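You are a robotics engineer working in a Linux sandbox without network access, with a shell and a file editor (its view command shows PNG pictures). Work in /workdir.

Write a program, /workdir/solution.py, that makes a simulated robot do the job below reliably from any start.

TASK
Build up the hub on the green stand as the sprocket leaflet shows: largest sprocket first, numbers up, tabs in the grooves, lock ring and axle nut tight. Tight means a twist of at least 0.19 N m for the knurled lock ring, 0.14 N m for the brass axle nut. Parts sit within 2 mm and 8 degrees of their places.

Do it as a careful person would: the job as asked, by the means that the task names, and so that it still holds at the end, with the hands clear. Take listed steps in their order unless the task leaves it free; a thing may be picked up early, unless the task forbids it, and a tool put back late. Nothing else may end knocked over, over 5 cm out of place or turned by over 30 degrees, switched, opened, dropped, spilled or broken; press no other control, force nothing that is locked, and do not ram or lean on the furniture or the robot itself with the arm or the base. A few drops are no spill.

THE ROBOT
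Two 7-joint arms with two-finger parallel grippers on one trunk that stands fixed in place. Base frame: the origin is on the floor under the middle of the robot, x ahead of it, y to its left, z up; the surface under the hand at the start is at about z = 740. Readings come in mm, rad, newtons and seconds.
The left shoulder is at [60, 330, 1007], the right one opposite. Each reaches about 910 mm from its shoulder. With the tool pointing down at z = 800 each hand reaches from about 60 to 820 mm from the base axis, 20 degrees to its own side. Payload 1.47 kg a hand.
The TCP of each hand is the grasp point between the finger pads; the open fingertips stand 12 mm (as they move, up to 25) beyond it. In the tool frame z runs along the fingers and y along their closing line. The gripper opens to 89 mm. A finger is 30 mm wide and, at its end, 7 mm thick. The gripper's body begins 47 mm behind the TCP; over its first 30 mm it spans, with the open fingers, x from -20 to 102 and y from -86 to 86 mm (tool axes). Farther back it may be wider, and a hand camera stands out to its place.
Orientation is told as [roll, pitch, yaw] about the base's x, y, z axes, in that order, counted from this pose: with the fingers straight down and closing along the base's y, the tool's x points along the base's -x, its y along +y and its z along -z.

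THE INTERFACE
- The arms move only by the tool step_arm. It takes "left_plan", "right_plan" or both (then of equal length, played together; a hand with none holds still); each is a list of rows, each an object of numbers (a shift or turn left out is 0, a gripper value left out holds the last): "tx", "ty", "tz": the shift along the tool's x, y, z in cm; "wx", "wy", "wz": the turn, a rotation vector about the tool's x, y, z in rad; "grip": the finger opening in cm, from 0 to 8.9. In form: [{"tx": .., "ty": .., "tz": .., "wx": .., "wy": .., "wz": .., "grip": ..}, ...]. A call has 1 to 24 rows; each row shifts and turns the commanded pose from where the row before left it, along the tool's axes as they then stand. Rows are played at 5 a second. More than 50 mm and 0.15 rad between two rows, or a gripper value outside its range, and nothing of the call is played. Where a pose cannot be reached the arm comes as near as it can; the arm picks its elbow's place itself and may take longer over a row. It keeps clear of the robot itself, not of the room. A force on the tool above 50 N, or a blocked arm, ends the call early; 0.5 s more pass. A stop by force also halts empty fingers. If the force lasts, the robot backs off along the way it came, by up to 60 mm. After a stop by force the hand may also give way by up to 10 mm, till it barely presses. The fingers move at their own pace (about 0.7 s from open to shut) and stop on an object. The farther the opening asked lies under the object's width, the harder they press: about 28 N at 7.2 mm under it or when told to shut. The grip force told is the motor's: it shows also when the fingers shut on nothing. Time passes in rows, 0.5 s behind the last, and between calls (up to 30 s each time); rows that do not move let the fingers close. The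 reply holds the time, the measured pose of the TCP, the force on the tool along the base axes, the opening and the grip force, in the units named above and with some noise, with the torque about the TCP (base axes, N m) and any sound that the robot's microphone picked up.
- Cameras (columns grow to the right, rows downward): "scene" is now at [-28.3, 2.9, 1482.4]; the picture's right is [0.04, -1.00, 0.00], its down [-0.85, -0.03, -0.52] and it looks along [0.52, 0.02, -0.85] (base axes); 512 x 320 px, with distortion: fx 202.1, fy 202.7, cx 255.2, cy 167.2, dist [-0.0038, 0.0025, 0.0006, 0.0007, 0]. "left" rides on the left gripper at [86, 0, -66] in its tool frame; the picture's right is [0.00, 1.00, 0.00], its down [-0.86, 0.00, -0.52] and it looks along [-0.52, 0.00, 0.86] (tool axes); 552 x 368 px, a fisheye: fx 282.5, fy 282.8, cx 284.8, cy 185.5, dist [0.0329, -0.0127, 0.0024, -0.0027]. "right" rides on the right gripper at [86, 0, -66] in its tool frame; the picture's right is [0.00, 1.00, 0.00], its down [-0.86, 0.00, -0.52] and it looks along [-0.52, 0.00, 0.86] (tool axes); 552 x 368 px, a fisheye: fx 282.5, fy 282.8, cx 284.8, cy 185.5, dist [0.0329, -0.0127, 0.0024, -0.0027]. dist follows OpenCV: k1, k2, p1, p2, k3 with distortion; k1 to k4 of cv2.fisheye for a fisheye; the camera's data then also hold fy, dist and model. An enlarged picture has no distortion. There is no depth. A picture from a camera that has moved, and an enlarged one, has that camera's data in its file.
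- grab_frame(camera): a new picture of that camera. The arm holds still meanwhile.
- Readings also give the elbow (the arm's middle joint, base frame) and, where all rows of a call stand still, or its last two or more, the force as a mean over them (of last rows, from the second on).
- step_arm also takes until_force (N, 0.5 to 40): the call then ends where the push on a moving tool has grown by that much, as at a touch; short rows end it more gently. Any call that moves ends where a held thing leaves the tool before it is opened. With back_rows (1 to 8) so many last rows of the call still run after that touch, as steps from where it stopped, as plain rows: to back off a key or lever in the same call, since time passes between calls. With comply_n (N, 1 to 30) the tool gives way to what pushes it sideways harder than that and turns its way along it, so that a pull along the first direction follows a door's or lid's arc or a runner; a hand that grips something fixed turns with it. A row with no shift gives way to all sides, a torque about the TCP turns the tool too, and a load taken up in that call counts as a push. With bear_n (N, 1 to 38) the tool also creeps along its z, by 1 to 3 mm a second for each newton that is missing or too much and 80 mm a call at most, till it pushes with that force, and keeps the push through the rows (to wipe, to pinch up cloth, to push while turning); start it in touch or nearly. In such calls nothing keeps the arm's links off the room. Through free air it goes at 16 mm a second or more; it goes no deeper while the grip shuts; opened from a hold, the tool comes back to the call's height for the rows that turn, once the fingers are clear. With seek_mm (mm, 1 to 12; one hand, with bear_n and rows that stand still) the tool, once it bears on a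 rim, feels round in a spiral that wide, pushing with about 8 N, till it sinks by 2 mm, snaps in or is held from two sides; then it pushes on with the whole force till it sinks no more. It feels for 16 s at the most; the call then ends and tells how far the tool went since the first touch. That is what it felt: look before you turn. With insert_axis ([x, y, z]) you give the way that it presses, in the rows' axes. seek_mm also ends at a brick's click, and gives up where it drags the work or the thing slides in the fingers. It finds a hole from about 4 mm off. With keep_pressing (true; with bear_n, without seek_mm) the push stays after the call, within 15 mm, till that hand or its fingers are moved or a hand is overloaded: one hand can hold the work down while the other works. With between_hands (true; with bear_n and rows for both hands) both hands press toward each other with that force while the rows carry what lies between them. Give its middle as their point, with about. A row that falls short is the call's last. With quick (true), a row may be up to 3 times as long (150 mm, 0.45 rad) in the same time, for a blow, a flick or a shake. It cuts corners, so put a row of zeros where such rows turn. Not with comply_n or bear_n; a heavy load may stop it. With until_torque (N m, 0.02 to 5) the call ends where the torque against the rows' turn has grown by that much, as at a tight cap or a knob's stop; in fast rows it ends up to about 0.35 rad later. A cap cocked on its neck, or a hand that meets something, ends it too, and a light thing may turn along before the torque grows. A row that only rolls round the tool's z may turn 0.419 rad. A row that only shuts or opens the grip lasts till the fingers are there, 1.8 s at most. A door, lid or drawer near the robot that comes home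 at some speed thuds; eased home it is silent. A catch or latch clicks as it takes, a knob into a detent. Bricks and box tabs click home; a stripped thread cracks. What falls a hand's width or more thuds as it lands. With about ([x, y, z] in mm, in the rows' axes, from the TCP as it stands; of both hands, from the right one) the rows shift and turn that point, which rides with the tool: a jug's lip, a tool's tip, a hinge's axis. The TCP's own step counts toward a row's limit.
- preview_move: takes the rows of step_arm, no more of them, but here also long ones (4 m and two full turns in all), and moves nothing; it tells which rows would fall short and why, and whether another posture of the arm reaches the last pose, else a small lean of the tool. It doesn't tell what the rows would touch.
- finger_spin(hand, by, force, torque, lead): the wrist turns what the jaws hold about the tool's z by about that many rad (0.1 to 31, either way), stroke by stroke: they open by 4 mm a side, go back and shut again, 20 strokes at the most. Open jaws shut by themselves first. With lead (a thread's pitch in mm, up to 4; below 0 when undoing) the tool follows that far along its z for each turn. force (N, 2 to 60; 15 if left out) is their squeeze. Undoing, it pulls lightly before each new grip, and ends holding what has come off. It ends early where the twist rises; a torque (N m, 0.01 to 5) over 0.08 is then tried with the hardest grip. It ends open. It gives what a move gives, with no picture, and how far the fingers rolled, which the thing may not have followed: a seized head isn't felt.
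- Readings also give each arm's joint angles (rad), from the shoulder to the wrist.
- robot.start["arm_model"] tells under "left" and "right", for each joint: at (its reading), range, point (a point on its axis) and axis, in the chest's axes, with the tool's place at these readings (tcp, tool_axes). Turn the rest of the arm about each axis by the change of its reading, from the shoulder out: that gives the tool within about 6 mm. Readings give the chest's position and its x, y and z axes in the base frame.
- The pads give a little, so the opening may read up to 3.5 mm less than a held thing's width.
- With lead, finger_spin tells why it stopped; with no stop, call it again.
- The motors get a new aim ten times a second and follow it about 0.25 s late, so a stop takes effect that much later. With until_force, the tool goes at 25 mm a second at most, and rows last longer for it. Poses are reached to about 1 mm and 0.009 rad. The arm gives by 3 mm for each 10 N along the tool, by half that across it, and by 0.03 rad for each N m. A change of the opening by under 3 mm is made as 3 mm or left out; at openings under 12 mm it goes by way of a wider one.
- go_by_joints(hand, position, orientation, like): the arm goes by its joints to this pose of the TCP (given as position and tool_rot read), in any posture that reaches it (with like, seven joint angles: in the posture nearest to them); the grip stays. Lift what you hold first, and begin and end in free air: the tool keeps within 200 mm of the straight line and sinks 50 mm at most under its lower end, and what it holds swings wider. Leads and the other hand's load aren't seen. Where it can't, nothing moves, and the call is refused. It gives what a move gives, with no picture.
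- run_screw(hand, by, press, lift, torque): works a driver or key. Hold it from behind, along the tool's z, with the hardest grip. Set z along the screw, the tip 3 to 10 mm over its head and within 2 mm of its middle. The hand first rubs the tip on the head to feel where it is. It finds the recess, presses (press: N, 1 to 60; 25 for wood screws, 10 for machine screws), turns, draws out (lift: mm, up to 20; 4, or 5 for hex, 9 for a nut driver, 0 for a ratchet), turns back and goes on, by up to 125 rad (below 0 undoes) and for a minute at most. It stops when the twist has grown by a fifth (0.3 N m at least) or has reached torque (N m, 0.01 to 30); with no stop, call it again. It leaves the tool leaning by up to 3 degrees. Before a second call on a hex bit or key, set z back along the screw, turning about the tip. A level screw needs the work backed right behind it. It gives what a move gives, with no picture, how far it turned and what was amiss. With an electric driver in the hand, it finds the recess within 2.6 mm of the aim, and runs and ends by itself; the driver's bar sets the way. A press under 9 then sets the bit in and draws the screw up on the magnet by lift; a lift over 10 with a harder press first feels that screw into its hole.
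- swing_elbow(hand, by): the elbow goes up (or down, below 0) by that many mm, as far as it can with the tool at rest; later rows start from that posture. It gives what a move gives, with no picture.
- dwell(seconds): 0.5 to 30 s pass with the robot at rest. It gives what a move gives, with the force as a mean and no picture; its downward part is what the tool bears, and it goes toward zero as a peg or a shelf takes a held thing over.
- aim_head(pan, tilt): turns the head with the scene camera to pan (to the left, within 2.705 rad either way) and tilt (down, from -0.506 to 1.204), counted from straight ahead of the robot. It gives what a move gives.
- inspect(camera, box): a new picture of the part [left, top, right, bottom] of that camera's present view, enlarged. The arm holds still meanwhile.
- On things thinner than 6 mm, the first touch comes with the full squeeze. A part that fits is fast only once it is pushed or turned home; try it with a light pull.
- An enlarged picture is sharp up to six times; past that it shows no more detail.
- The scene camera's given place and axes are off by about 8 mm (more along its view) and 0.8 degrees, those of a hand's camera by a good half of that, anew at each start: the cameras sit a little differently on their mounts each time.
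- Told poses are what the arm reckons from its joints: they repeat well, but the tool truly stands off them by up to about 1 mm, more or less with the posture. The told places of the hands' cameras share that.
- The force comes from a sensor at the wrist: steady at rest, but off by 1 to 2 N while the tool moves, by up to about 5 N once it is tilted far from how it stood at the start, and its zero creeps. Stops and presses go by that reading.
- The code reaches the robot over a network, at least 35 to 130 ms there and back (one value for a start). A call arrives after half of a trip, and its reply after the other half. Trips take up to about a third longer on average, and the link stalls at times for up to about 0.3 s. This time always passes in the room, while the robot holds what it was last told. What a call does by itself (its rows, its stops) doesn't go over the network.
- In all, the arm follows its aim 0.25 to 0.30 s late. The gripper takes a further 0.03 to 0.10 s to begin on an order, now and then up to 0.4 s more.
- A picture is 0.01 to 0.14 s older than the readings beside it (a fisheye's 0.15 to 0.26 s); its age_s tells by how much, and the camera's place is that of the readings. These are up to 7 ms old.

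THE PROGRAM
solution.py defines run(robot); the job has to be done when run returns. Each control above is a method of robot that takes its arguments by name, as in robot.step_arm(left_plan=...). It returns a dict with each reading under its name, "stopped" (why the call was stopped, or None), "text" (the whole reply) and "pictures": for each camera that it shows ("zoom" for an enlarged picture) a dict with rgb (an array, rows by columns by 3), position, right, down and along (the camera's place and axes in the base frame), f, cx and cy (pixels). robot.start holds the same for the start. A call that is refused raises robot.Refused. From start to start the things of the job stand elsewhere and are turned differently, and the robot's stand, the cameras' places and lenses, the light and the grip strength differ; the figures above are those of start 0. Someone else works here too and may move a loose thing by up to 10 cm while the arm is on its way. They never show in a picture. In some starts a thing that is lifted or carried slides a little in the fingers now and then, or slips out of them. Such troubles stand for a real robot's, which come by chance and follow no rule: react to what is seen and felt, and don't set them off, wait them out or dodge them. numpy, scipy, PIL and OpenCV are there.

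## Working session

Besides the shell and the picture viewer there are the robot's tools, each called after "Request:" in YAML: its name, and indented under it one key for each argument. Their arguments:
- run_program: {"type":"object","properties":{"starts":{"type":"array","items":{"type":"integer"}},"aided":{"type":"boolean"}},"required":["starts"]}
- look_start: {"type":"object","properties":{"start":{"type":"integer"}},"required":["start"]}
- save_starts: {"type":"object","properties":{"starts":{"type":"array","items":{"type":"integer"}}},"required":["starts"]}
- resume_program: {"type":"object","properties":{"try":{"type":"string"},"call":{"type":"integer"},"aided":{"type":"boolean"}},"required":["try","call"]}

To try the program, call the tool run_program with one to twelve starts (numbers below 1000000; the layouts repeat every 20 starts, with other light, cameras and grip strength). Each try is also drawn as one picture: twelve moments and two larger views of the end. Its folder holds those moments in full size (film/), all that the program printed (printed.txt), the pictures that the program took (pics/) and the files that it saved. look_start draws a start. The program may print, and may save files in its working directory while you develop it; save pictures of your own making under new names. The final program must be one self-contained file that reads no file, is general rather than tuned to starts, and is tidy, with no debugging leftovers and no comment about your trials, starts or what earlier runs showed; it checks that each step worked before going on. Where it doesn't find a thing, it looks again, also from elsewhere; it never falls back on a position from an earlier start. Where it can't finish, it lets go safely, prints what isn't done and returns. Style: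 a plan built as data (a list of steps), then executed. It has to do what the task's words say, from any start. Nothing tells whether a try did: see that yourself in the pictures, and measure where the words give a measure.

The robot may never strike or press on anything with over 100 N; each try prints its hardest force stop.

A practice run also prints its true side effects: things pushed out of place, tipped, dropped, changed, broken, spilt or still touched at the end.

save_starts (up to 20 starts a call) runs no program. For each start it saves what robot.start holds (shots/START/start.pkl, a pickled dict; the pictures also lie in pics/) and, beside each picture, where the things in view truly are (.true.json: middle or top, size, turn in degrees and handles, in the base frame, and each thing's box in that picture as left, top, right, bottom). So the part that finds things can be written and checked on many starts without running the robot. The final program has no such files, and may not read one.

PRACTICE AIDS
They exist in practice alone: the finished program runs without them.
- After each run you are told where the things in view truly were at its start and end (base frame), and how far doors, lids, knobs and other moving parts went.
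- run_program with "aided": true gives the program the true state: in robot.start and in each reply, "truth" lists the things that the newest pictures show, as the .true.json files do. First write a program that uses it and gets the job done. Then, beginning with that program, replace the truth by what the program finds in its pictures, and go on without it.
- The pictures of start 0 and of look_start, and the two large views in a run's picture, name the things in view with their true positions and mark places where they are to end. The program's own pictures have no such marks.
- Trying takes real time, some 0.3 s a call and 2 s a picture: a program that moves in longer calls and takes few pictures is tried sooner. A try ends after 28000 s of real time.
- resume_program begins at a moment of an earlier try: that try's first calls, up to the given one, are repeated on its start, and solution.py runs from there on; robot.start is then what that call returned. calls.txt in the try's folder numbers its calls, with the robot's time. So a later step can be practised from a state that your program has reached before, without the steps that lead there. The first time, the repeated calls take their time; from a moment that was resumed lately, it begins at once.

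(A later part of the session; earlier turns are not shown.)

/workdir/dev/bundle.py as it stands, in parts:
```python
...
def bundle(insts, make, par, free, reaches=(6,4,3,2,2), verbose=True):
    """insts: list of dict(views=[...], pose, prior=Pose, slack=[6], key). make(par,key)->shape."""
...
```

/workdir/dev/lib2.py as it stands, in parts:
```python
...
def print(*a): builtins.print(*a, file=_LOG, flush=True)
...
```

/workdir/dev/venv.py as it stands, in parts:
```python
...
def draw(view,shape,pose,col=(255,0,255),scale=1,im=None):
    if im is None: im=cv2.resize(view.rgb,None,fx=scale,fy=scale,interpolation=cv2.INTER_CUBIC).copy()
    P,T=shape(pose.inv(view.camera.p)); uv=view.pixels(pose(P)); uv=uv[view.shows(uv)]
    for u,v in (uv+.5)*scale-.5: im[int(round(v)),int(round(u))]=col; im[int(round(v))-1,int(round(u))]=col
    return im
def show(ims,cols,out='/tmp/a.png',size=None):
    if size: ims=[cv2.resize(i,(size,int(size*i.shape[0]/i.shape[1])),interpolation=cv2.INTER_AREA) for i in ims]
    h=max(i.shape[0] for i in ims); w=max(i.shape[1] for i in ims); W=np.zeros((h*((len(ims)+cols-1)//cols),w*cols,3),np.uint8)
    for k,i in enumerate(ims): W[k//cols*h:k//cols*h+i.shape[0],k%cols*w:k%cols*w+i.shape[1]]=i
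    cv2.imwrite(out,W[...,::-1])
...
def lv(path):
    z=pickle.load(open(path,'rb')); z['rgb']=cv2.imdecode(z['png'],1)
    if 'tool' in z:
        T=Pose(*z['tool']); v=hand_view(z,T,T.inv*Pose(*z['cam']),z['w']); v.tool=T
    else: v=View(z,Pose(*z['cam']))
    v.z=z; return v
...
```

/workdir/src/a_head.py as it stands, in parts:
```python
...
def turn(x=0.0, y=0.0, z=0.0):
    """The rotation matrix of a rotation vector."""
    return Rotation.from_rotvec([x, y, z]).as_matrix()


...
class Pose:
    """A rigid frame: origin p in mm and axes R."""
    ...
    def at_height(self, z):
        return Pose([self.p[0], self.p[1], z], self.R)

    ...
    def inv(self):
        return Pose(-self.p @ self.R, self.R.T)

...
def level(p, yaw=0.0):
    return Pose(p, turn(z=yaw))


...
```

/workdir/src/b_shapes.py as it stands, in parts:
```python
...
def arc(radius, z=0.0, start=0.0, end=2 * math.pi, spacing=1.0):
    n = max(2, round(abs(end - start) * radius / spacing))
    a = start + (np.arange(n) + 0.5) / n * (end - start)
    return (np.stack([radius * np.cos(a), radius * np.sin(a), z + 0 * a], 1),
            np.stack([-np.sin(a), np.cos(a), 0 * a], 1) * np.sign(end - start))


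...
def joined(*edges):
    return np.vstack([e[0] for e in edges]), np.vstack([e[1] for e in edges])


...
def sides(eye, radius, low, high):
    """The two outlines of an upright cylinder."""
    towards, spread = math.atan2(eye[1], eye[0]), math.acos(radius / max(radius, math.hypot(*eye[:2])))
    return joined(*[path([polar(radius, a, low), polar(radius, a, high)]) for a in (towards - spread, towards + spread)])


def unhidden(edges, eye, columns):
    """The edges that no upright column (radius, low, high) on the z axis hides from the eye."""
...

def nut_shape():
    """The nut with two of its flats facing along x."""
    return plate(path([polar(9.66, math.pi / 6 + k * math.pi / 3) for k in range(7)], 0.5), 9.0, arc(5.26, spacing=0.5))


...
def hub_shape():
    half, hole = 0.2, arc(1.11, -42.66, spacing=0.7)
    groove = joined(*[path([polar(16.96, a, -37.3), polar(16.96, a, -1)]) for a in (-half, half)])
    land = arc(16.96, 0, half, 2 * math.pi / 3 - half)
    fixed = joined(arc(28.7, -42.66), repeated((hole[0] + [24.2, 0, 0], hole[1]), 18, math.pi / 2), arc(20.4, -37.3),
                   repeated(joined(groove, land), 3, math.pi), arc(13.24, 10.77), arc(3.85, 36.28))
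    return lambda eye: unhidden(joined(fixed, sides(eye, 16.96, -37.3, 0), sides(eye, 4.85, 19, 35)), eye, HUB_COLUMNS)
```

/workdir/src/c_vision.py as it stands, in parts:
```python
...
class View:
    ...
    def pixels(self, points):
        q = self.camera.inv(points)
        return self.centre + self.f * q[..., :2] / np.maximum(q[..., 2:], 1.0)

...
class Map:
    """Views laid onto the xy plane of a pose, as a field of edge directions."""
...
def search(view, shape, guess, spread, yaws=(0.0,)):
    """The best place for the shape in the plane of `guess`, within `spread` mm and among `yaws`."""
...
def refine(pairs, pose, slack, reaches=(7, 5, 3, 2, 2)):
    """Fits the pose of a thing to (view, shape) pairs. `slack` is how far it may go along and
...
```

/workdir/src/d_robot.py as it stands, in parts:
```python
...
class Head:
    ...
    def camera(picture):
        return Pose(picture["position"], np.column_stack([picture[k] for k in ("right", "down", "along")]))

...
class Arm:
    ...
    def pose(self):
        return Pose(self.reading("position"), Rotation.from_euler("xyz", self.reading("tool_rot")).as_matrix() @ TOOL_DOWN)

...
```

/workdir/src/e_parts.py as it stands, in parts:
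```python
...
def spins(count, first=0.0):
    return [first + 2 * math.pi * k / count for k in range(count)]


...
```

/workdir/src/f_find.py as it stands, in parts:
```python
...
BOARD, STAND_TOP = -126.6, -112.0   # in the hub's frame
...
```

View /tmp/a.png

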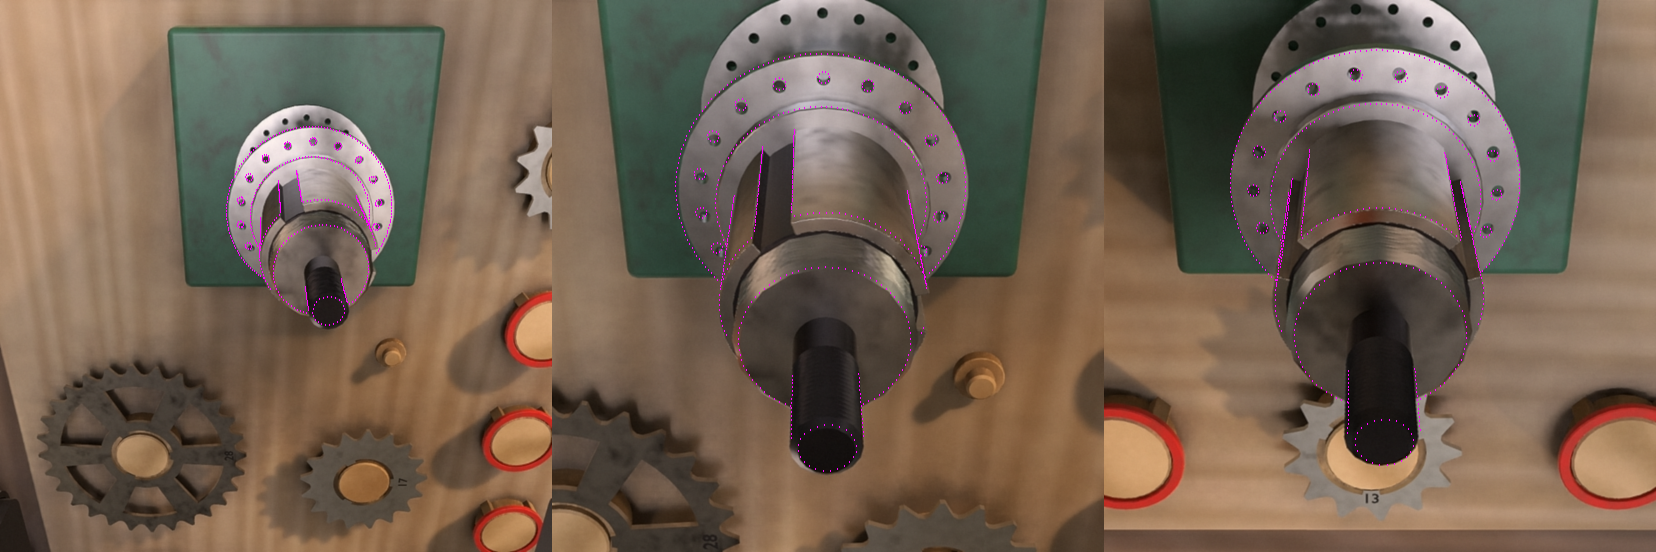

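```bash
cd /workdir && cat > /tmp/v.py <<'E'
exec(open('/workdir/dev/venv.py').read())
shape=hub_shape()
for s in range(20):
    d=glob.glob(f'runs/02[45]_start{s}')[0]; fs=sorted(glob.glob(d+'/v*.pkl'))
    vs=[lv(f) for f in fs[:5]]
    tr=np.round((vs[1].tool.p[:2]-[35,10])/50)*50+[35,10]
    out=[]
    for w in vs:
        g=level([*tr,875.3])
        p,sup=refine([(w,shape)],search(w,shape,g,4),[3,3,3,0,0,.05])
        q,sup2=refine([(w,shape)],p.at_height(875.3),[3,3,0,0,0,.05])
        out.append(f'{(p.p-g.p).round(1)} {p.yaw*57.3:4.1f} {sup:.2f}')
    print(s,' | '.join(out))
E
python3 /tmp/v.py
```

```text
0 [-0.6 -0.5  0.7]  0.1 0.85 | [-0.7 -0.4  0.3]  0.2 0.75 | [ 0.5 -0.8  0.7]  0.1 0.74 | [0.1 0.7 0.5]  0.1 0.82 | [0.3 0.4 0.2]  0.0 0.83
1 [-0.7 -0.5  0.6]  0.1 0.87 | [-0.6 -0.4  0.5]  0.1 0.76 | [-0.3 -0.9  0.4] -0.0 0.80 | [0.5 0.3 0.3]  0.0 0.82 | [ 0.9 -0.   0. ] -0.0 0.81
2 [ 0.1 -0.8  1.1] -0.0 0.84 | [-0.1 -0.8  0.7]  0.1 0.76 | [ 0.9 -0.7  0.9]  0.1 0.75 | [ 0.4 -0.7 -0.1]  0.1 0.82 | [-0.1 -0.5 -0.1]  0.1 0.83
3 [ 0.  -0.6  1.5] -0.0 0.85 | [-0.1 -0.6  1.1] -0.0 0.80 | [ 0.7 -0.3  0.7] -0.0 0.75 | [-0.2  0.9  0.8]  0.2 0.83 | [0.2 0.5 0.4] -0.0 0.82
4 [-0.6 -0.9  0.3] -0.1 0.83 | [-0.2 -0.7 -0.1] -0.2 0.73 | [ 0.3 -0.3 -0.6]  0.0 0.78 | [-0.2  0.3  0.4]  0.2 0.84 | [-0.1 -0.1  0. ] -0.0 0.82
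5 [-0.1 -0.6  0.8] -0.1 0.83 | [-0.4 -0.4  0.5] -0.0 0.77 | [0.6 0.1 0.1]  0.1 0.77 | [-0.2  0.7  0.5]  0.2 0.84 | [0.2 0.4 0.2]  0.1 0.84
6 [-0.3  0.3  0.9]  0.1 0.87 | [-0.3  0.2  0.5]  0.1 0.79 | [-0.1 -0.3  0.4] -0.0 0.78 | [-0.9  0.3 -0.8]  0.0 0.80 | [-0.9  0.2 -1. ] -0.0 0.82
7 [-0.2 -0.5  0.7] -0.0 0.86 | [0.  0.  0.2]  0.0 0.77 | [0.7 0.  0.3]  0.0 0.74 | [ 0.1  0.  -0.1]  0.1 0.81 | [ 0.4 -0.6 -0.6] -0.1 0.82
8 [0.1 0.7 0.1] -0.1 0.87 | [0.5 0.6 0.1] -0.1 0.83 | [0.4 0.4 0.1] -0.1 0.87 | [-0.4  0.3  0.1]  0.3 0.82 | [ 0.   0.1 -0.1]  0.2 0.86
9 [-0.5  0.7 -0. ] -0.0 0.88 | [-0.6  0.6 -0.6] -0.1 0.76 | [-0.6  0.1 -0.6] -0.0 0.84 | [0.2 0.6 0.6]  0.0 0.83 | [0.8 0.2 0.6]  0.0 0.82
10 [-0.3 -0.1  0.7]  0.1 0.88 | [-0.1 -0.2  0.5]  0.1 0.80 | [ 0.2 -0.2  0.3]  0.0 0.82 | [0.7 0.5 1. ] -0.1 0.82 | [1.1 0.3 0.7] -0.1 0.81
11 [-0.4 -0.   0.7]  0.2 0.83 | [-0.3 -0.   0.3]  0.2 0.77 | [ 0.2 -0.4  0.7]  0.1 0.79 | [-0.2  0.6  0.5] -0.0 0.84 | [0.1 0.2 0.3] -0.0 0.82
12 [ 0.  -0.1  1.2] -0.1 0.84 | [-0.3  0.2  0.8] -0.0 0.75 | [0.4 0.7 0.9]  0.1 0.80 | [-0.1  0.3  0.3]  0.1 0.84 | [0.2 0.3 0.2]  0.1 0.86
13 [-0.4 -0.5  0.8] -0.1 0.86 | [-0.1 -0.4  0.3]  0.0 0.82 | [ 0.3 -0.4  0.2] -0.0 0.82 | [ 0.   0.4 -0. ]  0.1 0.81 | [ 0.4  0.  -0.1]  0.0 0.80
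14 [-0.9  0.   0.7]  0.4 0.77 | [-0.8  0.3 -0. ]  0.3 0.67 | [ 0.3  0.1 -0. ]  0.2 0.71
15 [-0.2  0.7  0.5]  0.1 0.79 | [-0.3  0.4  0.4]  0.1 0.72 | [0.3 0.3 0.3]  0.1 0.79 | [ 0.1  0.6 -0.2]  0.1 0.81 | [ 0.1  0.3 -0.3]  0.0 0.86
16 [-0.1 -0.1  0.8] -0.1 0.87 | [-0.5 -0.1  0.5] -0.1 0.84 | [ 0.2 -0.2  0.3] -0.0 0.84 | [0.9 0.  0.8] -0.1 0.78 | [1.  0.1 1. ] -0.1 0.85
17 [-0.2 -0.   1.2]  0.1 0.88 | [-0.3 -0.1  0.4]  0.1 0.82 | [ 0.2 -0.2  0.6] -0.0 0.81 | [ 0.2 -0.   0.5]  0.0 0.83 | [0.1 0.2 0.2]  0.1 0.83
18 [-1.1  0.1  0.7]  0.1 0.82 | [-0.7  0.4  0.4] -0.0 0.78 | [-0.5  0.3  0.4]  0.0 0.84 | [-0.4  0.8  0.4]  0.2 0.82 | [-0.2  0.6 -0.1]  0.1 0.83
19 [-1.  -0.9  1.5]  0.2 0.85 | [-0.9 -0.6  1.4]  0.2 0.73 | [-0.1 -0.6  1.4]  0.2 0.77 | [-0.1  1.   0.4]  0.1 0.81 | [ 0.6  0.4 -0.2] -0.0 0.79
```

```bash
cd /workdir && cat > /tmp/v.py <<'E'
exec(open('/workdir/dev/bundle.py').read())
def near(eye,r,z,sign=1):
    t,sp=math.atan2(eye[1],eye[0]),math.acos(r/max(r,math.hypot(*eye[:2])))
    return arc(r,z,t-sp,t+sp,0.5) if sign>0 else arc(r,z,t+sp,t+2*math.pi-sp,0.5)
def make(p,key):
    return lambda eye: joined(arc(p['rt'],0,0,2*math.pi,0.5),arc(p['ri'],0,0,2*math.pi,0.5),near(eye,p['ro'],-p['h']),sides(eye,p['ro'],-p['h'],-0.5))
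par=dict(rt=8.5,ri=5.4,ro=8.7,h=12.5)
insts=[]
for s in range(20):
    if s in (0,14,15,16): continue
    d=glob.glob(f'runs/02[45]_start{s}')[0]; fs=[f for f in sorted(glob.glob(d+'/v*.pkl')) if int(f[-7:-4])>=38]
    vs=[lv(f) for f in fs]; P=vs[0].z['P']; sh=make(par,0)
    z={1:753,6:753,10:753,11:770}.get(s,762)
    ray=P-vs[0].camera.p; g=level(vs[0].camera.p+ray*(z-vs[0].camera.p[2])/ray[2])
    p=search(vs[0],sh,g,20); p,sup=refine([(v,sh) for v in vs],p,[3,3,3,0,0,0]); 
    print(s,p.p,round(sup,2))
    insts.append(dict(views=vs,pose=p,prior=p,slack=[3,3,3,1e-4,1e-4,1e-4],key=s))
bundle(insts,make,par,['rt','ri','ro','h'],(4,3,2,2,2))
print([ (I['key'],round(I['pose'].p[2],1),round(I['support'],2)) for I in insts])
ims=[]
for I in insts[:12]:
    v=I['views'][0]; im=draw(v,make(par,0),I['pose'],scale=2); u=(v.pixels(I['pose']([0,0,-4]))*2).astype(int); ims.append(im[u[1]-200:u[1]+200,u[0]-200:u[0]+200])
show(ims,4)
E
python3 /tmp/v.py
```

```text
1 [278.34 456.92 753.49] 0.64
2 [409.32  95.95 762.51] 0.55
3 [597.1  -90.32 762.56] 0.7
4 [623.61  74.58 760.86] 0.5
5 [522.29 -46.49 762.37] 0.65
6 [304.35 189.87 753.53] 0.61
7 [567.62 -31.39 760.47] 0.49
8 [553.59 -38.62 762.2 ] 0.63
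9 [505.46  84.01 762.33] 0.61
10 [203.58 -16.97 754.22] 0.71
11 [484.47 109.51 767.05] 0.63
12 [ 466.2  -273.93  761.82] 0.63
13 [304.77  84.86 761.89] 0.61
17 [513.41 -19.41 763.22] 0.57
18 [565.34 -52.58 761.67] 0.64
19 [ 466.09 -131.68  760.49] 0.57
4 {'rt': np.float64(8.539), 'ri': np.float64(5.45), 'ro': np.float64(8.702), 'h': np.float64(12.467)} sup 0.516
3 {'rt': np.float64(8.562), 'ri': np.float64(5.485), 'ro': np.float64(8.709), 'h': np.float64(12.444)} sup 0.575
2 {'rt': np.float64(8.569), 'ri': np.float64(5.499), 'ro': np.float64(8.71), 'h': np.float64(12.45)} sup 0.612
2 {'rt': np.float64(8.573), 'ri': np.float64(5.509), 'ro': np.float64(8.706), 'h': np.float64(12.466)} sup 0.618
2 {'rt': np.float64(8.576), 'ri': np.float64(5.517), 'ro': np.float64(8.702), 'h': np.float64(12.485)} sup 0.622
[(1, np.float64(753.5), np.float64(0.7)), (2, np.float64(762.3), np.float64(0.54)), (3, np.float64(762.5), np.float64(0.74)), (4, np.float64(760.5), np.float64(0.46)), (5, np.float64(762.1), np.float64(0.75)), (6, np.float64(753.4), np.float64(0.52)), (7, np.float64(760.5), np.float64(0.57)), (8, np.float64(762.2), np.float64(0.77)), (9, np.float64(762.1), np.float64(0.53)), (10, np.float64(754.3), np.float64(0.73)), (11, np.float64(766.6), np.float64(0.62)), (12, np.float64(762.0), np.float64(0.63)), (13, np.float64(761.8), np.float64(0.58)), (17, np.float64(763.0), np.float64(0.56)), (18, np.float64(761.7), np.float64(0.72)), (19, np.float64(760.5), np.float64(0.52))]
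```

View /tmp/a.png

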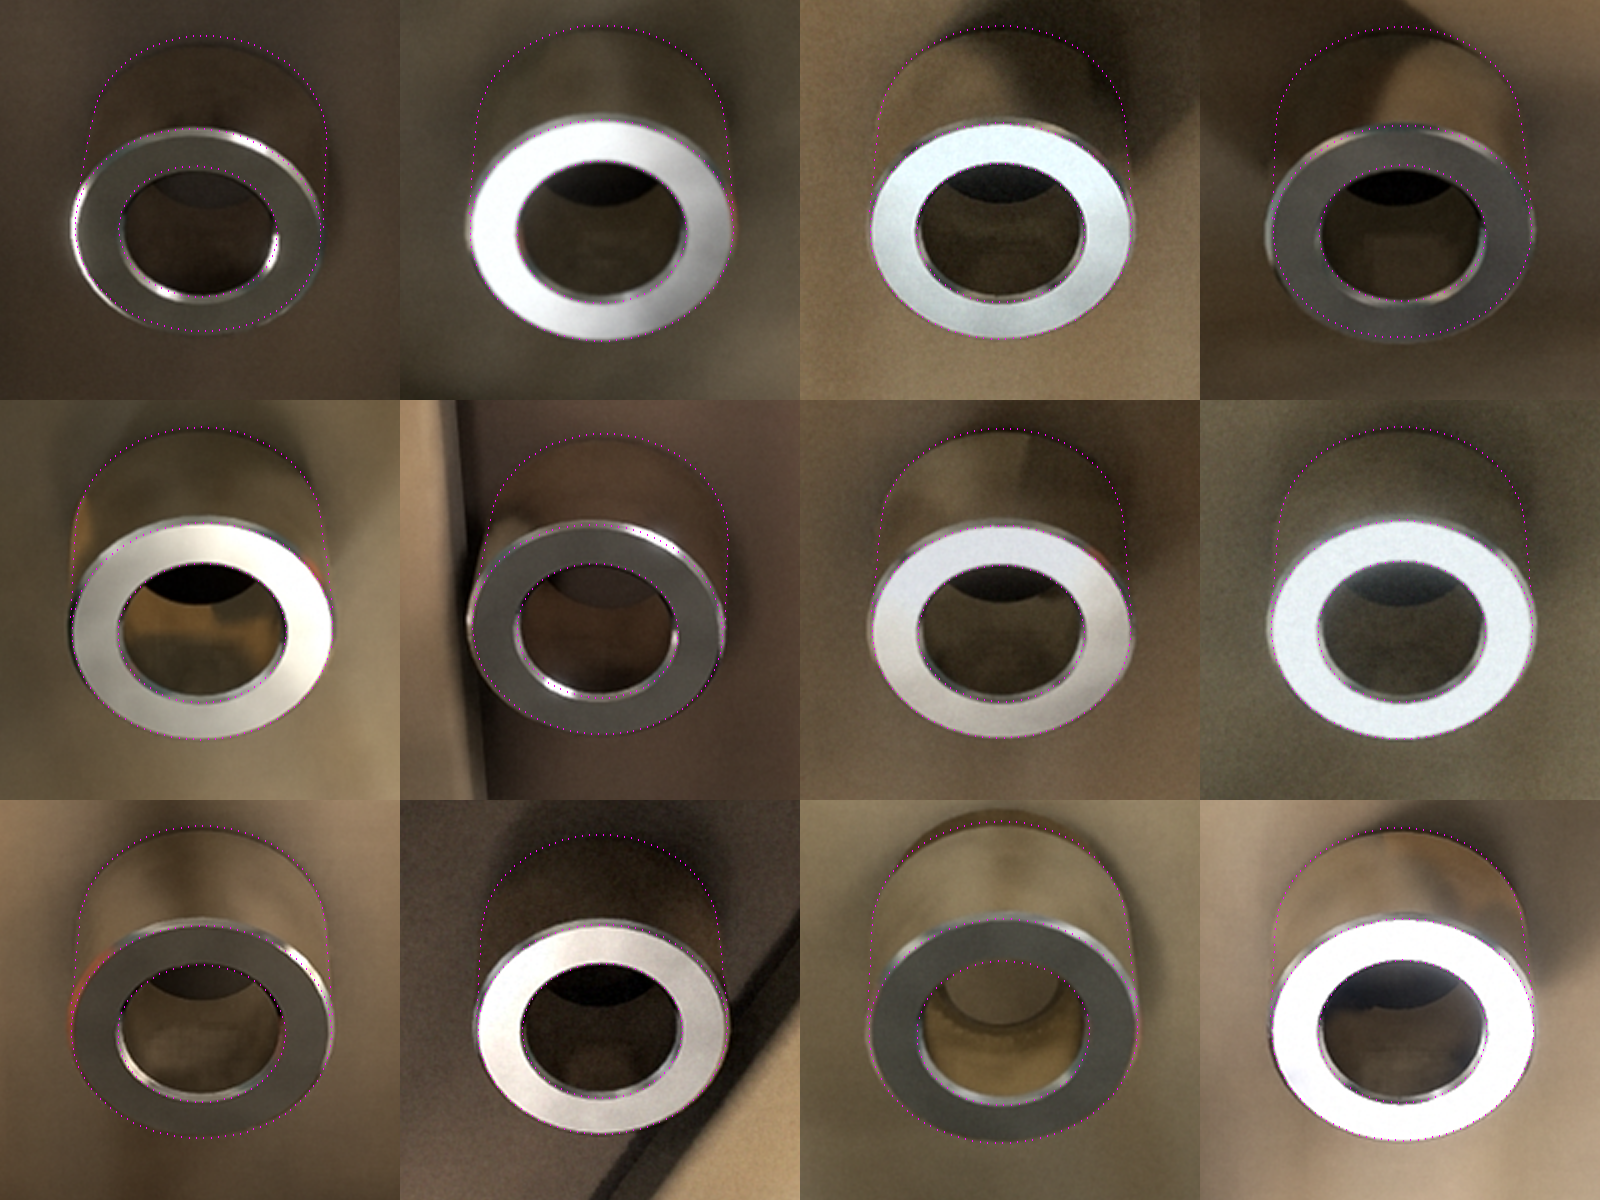

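```bash
cd /workdir && python3 - <<'E'
p='src/b_shapes.py'; s=open(p).read()
s=s.replace('''def nut_shape():''','''def sleeve_shape():
    """The sleeve as seen from any side."""
    def seen(eye):
        towards = math.atan2(eye[1], eye[0])
        edges = [sides(eye, 9.0, -12.5, -0.5)]
        for z, inwards in ((0.0, -1), (-13.0, 1)):
            if (z - eye[2]) * inwards > 0:
                edges += [arc(8.57, z, spacing=0.5), arc(5.52, z, spacing=0.5)]
            else:
                edges.append(arc(9.0, z + 0.45 * inwards, towards - 1.4, towards + 1.4, 0.7))
        return joined(*edges)
    return seen


def posed(shape, pose):
    """The shape of a thing that lies at this pose."""
    def seen(eye):
        points, tangents = shape(pose.inv(eye))
        return pose(points), tangents @ pose.R.T
    return seen


def nut_shape():''')
open(p,'w').write(s)
E
cat > /tmp/v.py <<'E'
exec(open('/workdir/dev/venv.py').read())
sh=sleeve_shape(); H=13
def fits(view,guess,spread):
    out=[]
    for tilt,n in ((0,1),(0.3,12),(0.55,16),(0.8,16),(math.pi/2,36)):
        lean=Pose([0,0,0],turn(y=tilt))*Pose([0,0,H/2])
        for z in ([742+11.5-6.5-0.5,755.5,760.5] if tilt==0 else [749,758]):
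            ray=guess-view.camera.p; g=level(view.camera.p+ray*(z-view.camera.p[2])/ray[2])
            p=search(view,posed(sh,lean),g,spread,spins(n))*lean
            k=0.02 if tilt==0 else 0.15
            p,sup=refine([(view,sh)],p,[3,3,2,k,k,0],(5,3,2,2)); out.append((sup,tilt,z,p))
    return sorted(out,key=lambda f:-f[0])
ims=[]
for s in range(20):
    if s==14: continue
    d=glob.glob(f'runs/02[45]_start{s}')[0]; fs=[f for f in sorted(glob.glob(d+'/v*.pkl')) if int(f[-7:-4])>=38]
    for f in fs[:2 if s in (0,16) else 1]:
        v=lv(f); t0=time.time(); F=fits(v,v.z['P']-[0,0,6.5],20)
        print(s,round(time.time()-t0,1),' | '.join(f'{a:.2f} {t:.1f}>{p.tilt:.2f} {p([0,0,-6.5]).round(1)}' for a,t,z,p in F[:4]))
        p=F[0][3]; im=draw(v,sh,p,scale=2); u=np.clip((v.pixels(p([0,0,-6]))*2).astype(int),170,None); ims.append(im[u[1]-170:u[1]+170,u[0]-170:u[0]+170])
show(ims,7,size=240)
E
python3 /tmp/v.py
```

```text
0 1.1 0.62 0.6>0.56 [255.7  40.3 749.2] | 0.57 0.8>0.66 [255.7  42.2 746.9] | 0.53 0.6>0.59 [255.3  36.7 755.1] | 0.41 0.3>0.39 [254.6  39.8 749. ]
0 1.0 0.69 0.6>0.54 [254.7  39.2 748.3] | 0.64 0.6>0.58 [258.1  37.9 758.3] | 0.44 1.6>1.51 [256.9  39.3 758. ] | 0.43 0.3>0.34 [255.2  39.2 748.6]
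1 1.0 0.72 0.0>0.01 [278.4 457.6 746.7] | 0.67 0.0>0.00 [278.1 454.5 750.9] | 0.54 0.0>0.01 [277.8 452.5 753.8] | 0.47 0.3>0.36 [277.5 450.  758.3]
2 1.0 0.88 0.0>0.01 [409.6  94.9 754.5] | 0.85 0.0>0.00 [409.5  95.4 755.2] | 0.54 0.3>0.09 [409.1  95.3 755.4] | 0.51 0.0>0.03 [408.9  97.7 758.5]
3 1.0 0.85 0.0>0.00 [597.  -90.4 756. ] | 0.84 0.0>0.00 [597.  -90.2 756.3] | 0.52 0.0>0.02 [596.9 -95.3 748.4] | 0.45 0.3>0.26 [597.2 -91.6 754. ]
4 1.0 0.74 0.0>0.01 [623.9  74.5 755.4] | 0.59 0.0>0.01 [627.2  74.7 759.6] | 0.50 0.0>0.01 [618.6  74.4 747.3] | 0.40 0.6>0.51 [624.2  73.9 758.1]
5 1.0 0.83 0.0>0.01 [522.3 -46.5 755.8] | 0.63 0.0>0.03 [521.2 -49.8 750.8] | 0.60 0.0>0.03 [522.6 -45.  758. ] | 0.51 0.3>0.25 [522.  -47.5 754.3]
6 0.9 0.72 0.0>0.02 [304.5 189.5 747.2] | 0.42 0.3>0.28 [304.4 187.  751.8] | 0.42 0.0>0.01 [304.2 184.9 754.1] | 0.38 0.3>0.33 [304.1 183.8 756.5]
7 1.0 0.82 0.0>0.00 [567.6 -31.  754.6] | 0.71 0.0>0.03 [567.5 -33.1 751.8] | 0.53 0.0>0.00 [567.7 -27.7 758.8] | 0.40 0.8>0.68 [567.6 -32.2 757.1]
8 0.9 0.81 0.3>0.00 [553.6 -38.7 755.6] | 0.80 0.0>0.00 [553.6 -38.7 755.6] | 0.78 0.0>0.01 [553.6 -38.4 756. ] | 0.72 0.0>0.03 [553.5 -40.9 752.6]
9 0.9 0.75 0.0>0.01 [505.5  85.1 754.4] | 0.71 0.0>0.01 [505.5  81.8 758.6] | 0.56 0.0>0.01 [505.4  89.8 747. ] | 0.44 1.6>1.54 [507.2  85.6 750.8]
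10 0.9 0.84 0.0>0.01 [203.8 -17.1 747.4] | 0.61 0.0>0.01 [201.7 -13.7 753.1] | 0.53 0.3>0.25 [204.4 -18.2 745.1] | 0.50 0.6>0.58 [205.7 -19.6 750.6]
11 1.0 0.80 0.0>0.03 [484.9 111.8 757.4] | 0.79 0.0>0.03 [484.9 111.6 757.7] | 0.51 0.0>0.00 [485.6 115.  751.3] | 0.47 0.3>0.19 [484.2 112.8 756.7]
12 0.9 0.88 0.0>0.01 [ 466.2 -273.8  755.6] | 0.88 0.3>0.01 [ 466.2 -273.9  755.5] | 0.84 0.0>0.00 [ 466.2 -273.4  756.1] | 0.70 0.8>1.11 [ 466.6 -281.1  755.9]
13 1.0 0.69 0.0>0.01 [306.7  84.  759.9] | 0.68 0.0>0.02 [306.   84.4 758.3] | 0.64 0.3>0.35 [300.7  86.  749.7] | 0.58 0.3>0.19 [305.2  85.6 756.5]
15 1.0 0.82 0.0>0.00 [631.1  17.4 755.7] | 0.80 0.0>0.01 [631.1  17.6 755.9] | 0.64 0.0>0.03 [630.8  14.3 751.3] | 0.62 0.3>0.08 [630.9  17.4 755.9]
16 1.0 0.68 1.6>1.57 [253.3 238.7 743.3] | 0.34 0.8>0.76 [255.5 236.5 749.7] | 0.33 0.6>0.59 [253.5 235.  749.6] | 0.33 0.3>0.27 [255.4 236.6 749.5]
16 1.0 0.57 1.6>1.60 [250.6 235.7 748. ] | 0.50 1.6>1.58 [253.1 234.1 756.8] | 0.41 0.0>0.01 [252.8 237.4 746. ] | 0.38 0.0>0.00 [255.5 235.6 755.1]
17 1.0 0.87 0.0>0.01 [513.4 -20.4 755.3] | 0.84 0.0>0.00 [513.4 -20.  755.8] | 0.83 0.0>0.00 [513.4 -19.8 756.1] | 0.68 0.3>0.08 [513.5 -19.9 756.3]
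18 1.0 0.87 0.0>0.01 [565.3 -52.7 755.1] | 0.86 0.0>0.00 [565.3 -52.2 755.7] | 0.85 0.0>0.00 [565.3 -52.1 756. ] | 0.51 1.6>1.55 [563.6 -49.3 758.5]
19 1.1 0.76 0.0>0.01 [ 465.7 -131.7  754.8] | 0.65 0.0>0.02 [ 465.  -130.2  757.1] | 0.57 0.0>0.02 [ 468.2 -134.7  749.2] | 0.43 0.3>0.17 [ 468.4 -135.   749.9]
```

View /tmp/a.png

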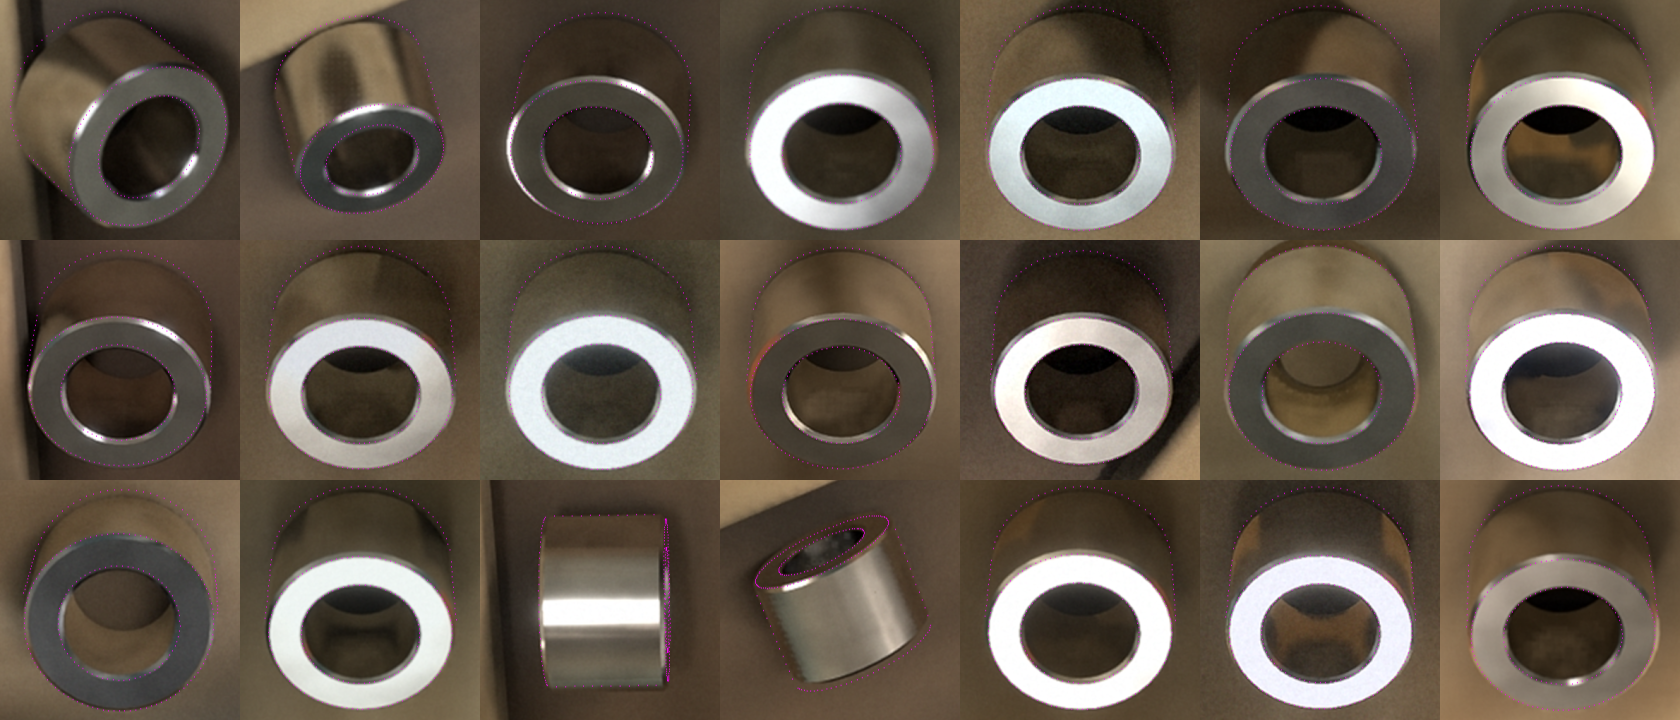

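```bash
cd /workdir && cat > /tmp/v.py <<'E'
exec(open('/workdir/dev/venv.py').read())
ims=[]
for s,hub,err in ((0,[435,-40,875.3],[-4.1,-1.4,0]),(17,[385,-40,875.3],[-4.2,.9,0])):
    d=glob.glob(f'runs/02[45]_start{s}')[0]; vs=[lv(f) for f in sorted(glob.glob(d+'/h*.pkl'))[1:]]
    for v in vs: v.camera=v.camera+-np.array(err)
    m=Map(vs,level(hub)*Pose([0,0,BOARD]),(260,500),0.6); im=np.ascontiguousarray(m.rgb.astype(np.uint8).transpose(1,0,2)[::-1,::-1])
    for x in (-200,-150,150,200): im[int((260-x)/.6),::6]=(0,255,255)
    for y in (-400,-350,350,400): im[::6,int((500-y)/.6)]=(0,255,255)
    ims.append(im)
show(ims,1)
E
python3 /tmp/v.py
```

```text
(no output)
```

View /tmp/a.png

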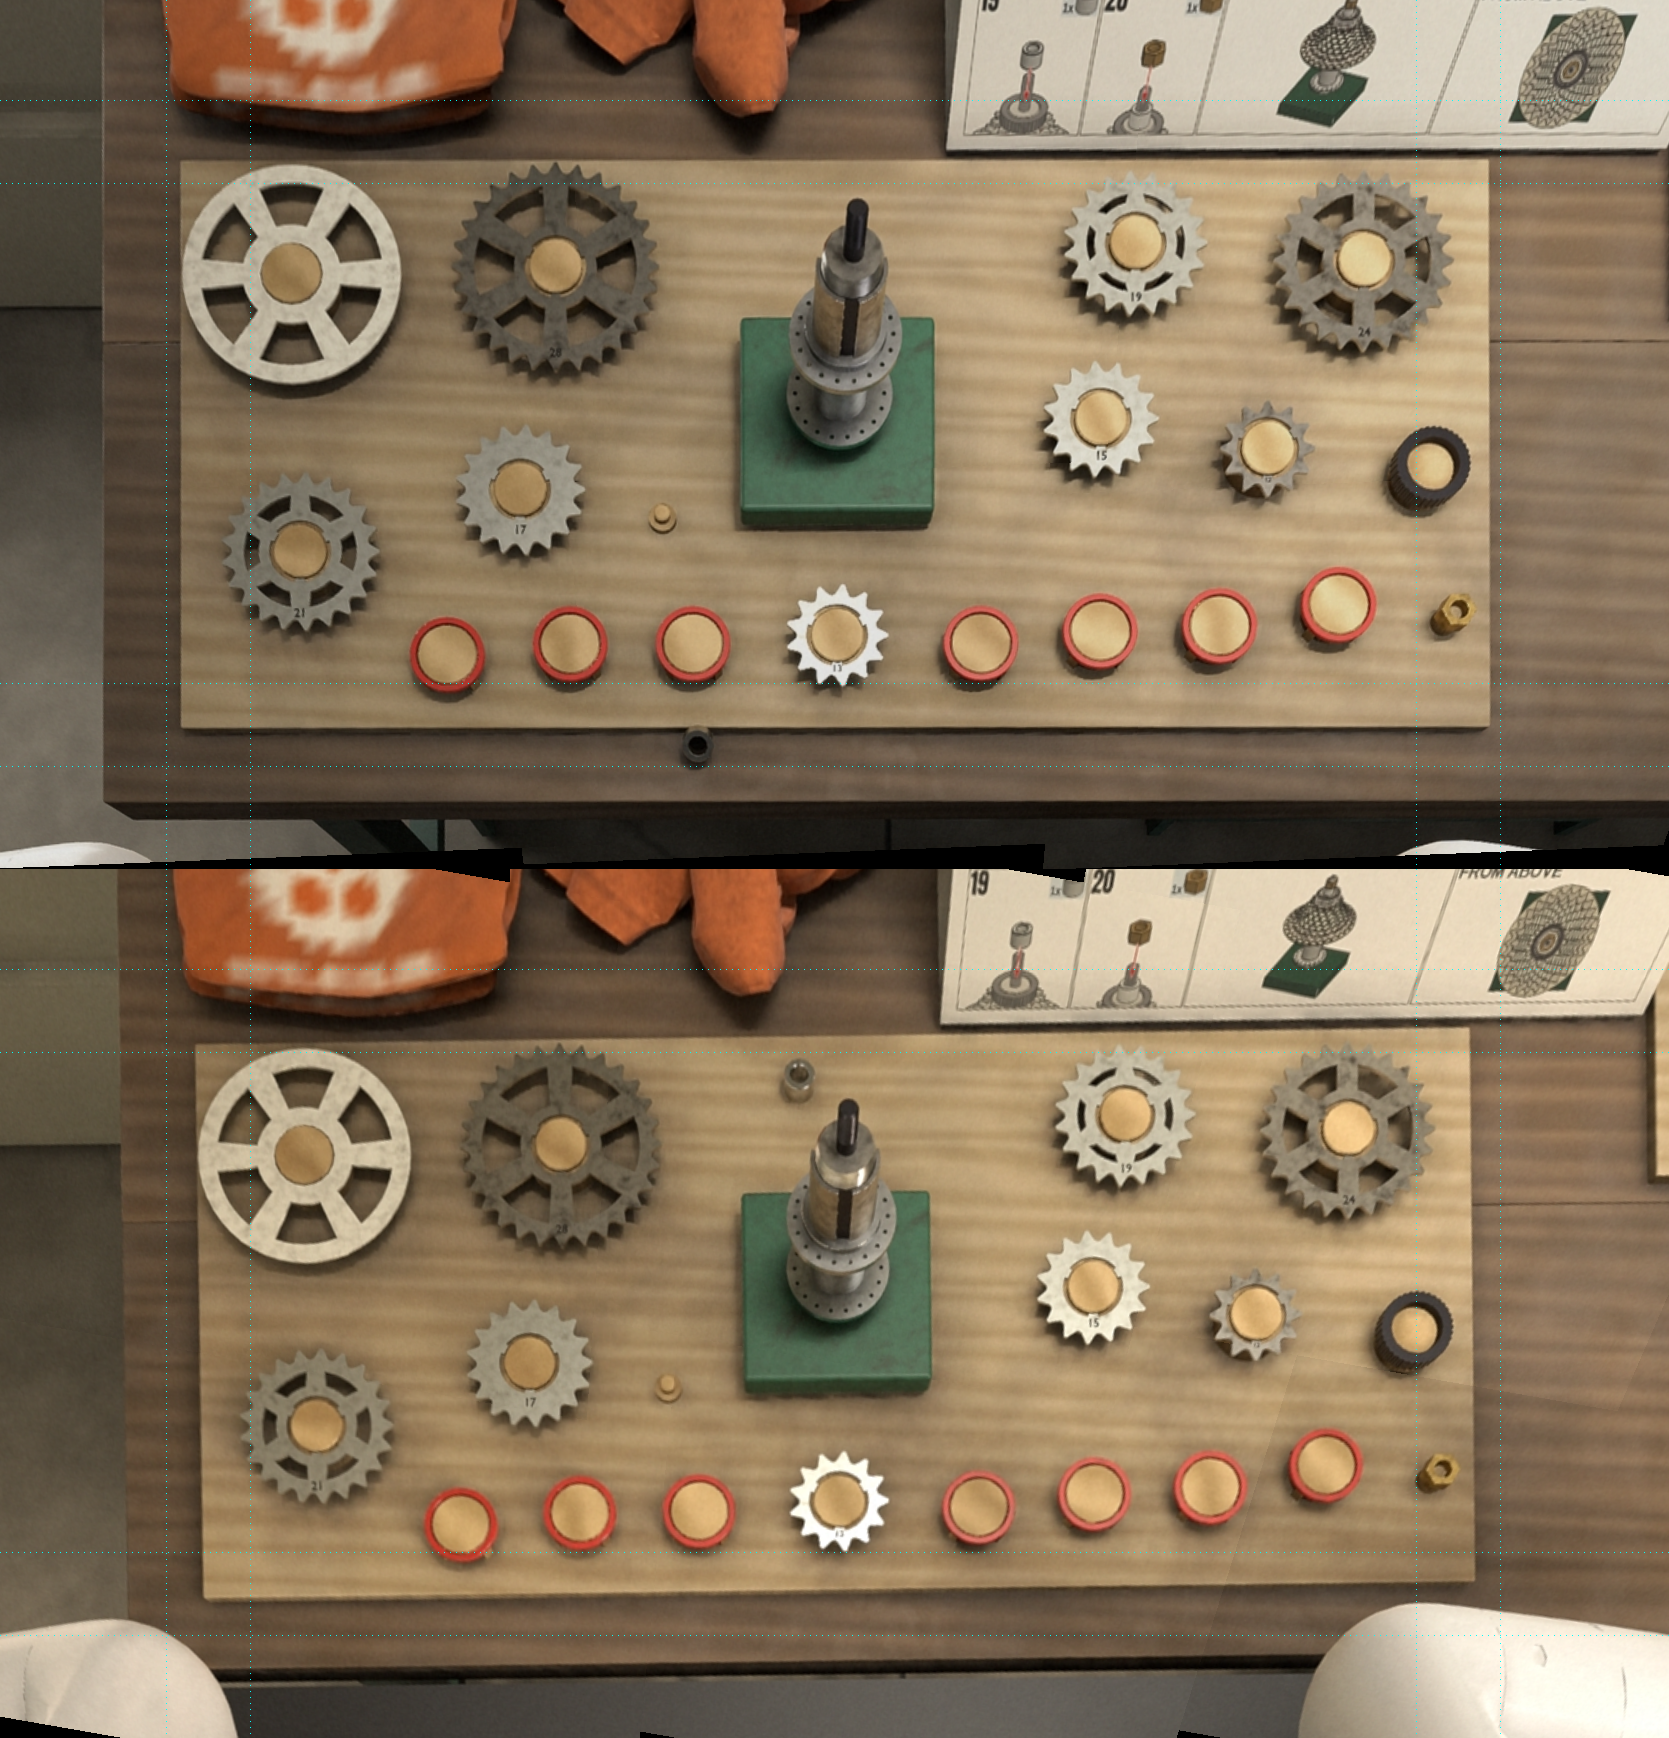

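```bash
cd /workdir && cat > /tmp/v.py <<'E'
exec(open('/workdir/dev/bundle.py').read())
def make(p,key):
    def seen(eye):
        t=math.atan2(eye[1],eye[0])
        top=joined(arc(p['rt'],p['zt'],0,2*math.pi,0.7),arc(p['ra'],p['za'],t+1.7,t+2*math.pi-1.7,0.5),sides(eye,p['rs'],19,35),sides(eye,p['rb'],11,17),arc(p['rb'],p['zb'],t-1.4,t+1.4,0.5),arc(p['rc'],p['zc'],0,2*math.pi,0.5))
        top=unhidden(top,eye,[(4.5,10.8,35)])
        P,T=hub_shape()(eye); k=P[:,2]<1
        return joined(top,(P[k],T[k]))
    return seen
par=dict(rt=13.24,zt=10.77,ra=4.85,za=35.2,rs=4.85,rb=4.7,zb=10.7,rc=3.85,zc=36.28)
insts=[]; shape=hub_shape()
for s in range(0,20):
    if s==14: continue
    d=glob.glob(f'runs/02[45]_start{s}')[0]; fs=sorted(glob.glob(d+'/v*.pkl'))
    for f in (fs[1+s%2],fs[3+s%2]):
        w=lv(f); tr=np.round((w.tool.p[:2]-[35,10])/50)*50+[35,10]
        p,sup=refine([(w,shape)],search(w,shape,level([*tr,875.3]),4),[3,3,3,0,0,.05])
        insts.append(dict(views=[w],pose=p,prior=p,slack=[3,3,3,1e-4,1e-4,.05],key=s))
bundle(insts,make,par,list(par),(3,2,2,2),verbose=False); print({k:round(float(v),2) for k,v in par.items()})
ims=[]
for I in insts[:8]:
    v=I['views'][0]; im=draw(v,make(par,0),I['pose'],scale=2); u=(v.pixels(I['pose']([0,0,20]))*2).astype(int); ims.append(im[u[1]-280:u[1]+280,u[0]-200:u[0]+200])
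show(ims,4)
E
python3 /tmp/v.py
```

```text
{'rt': 13.18, 'zt': 10.71, 'ra': 4.88, 'za': 35.19, 'rs': 4.83, 'rb': 4.75, 'zb': 10.37, 'rc': 3.84, 'zc': 36.36}
```

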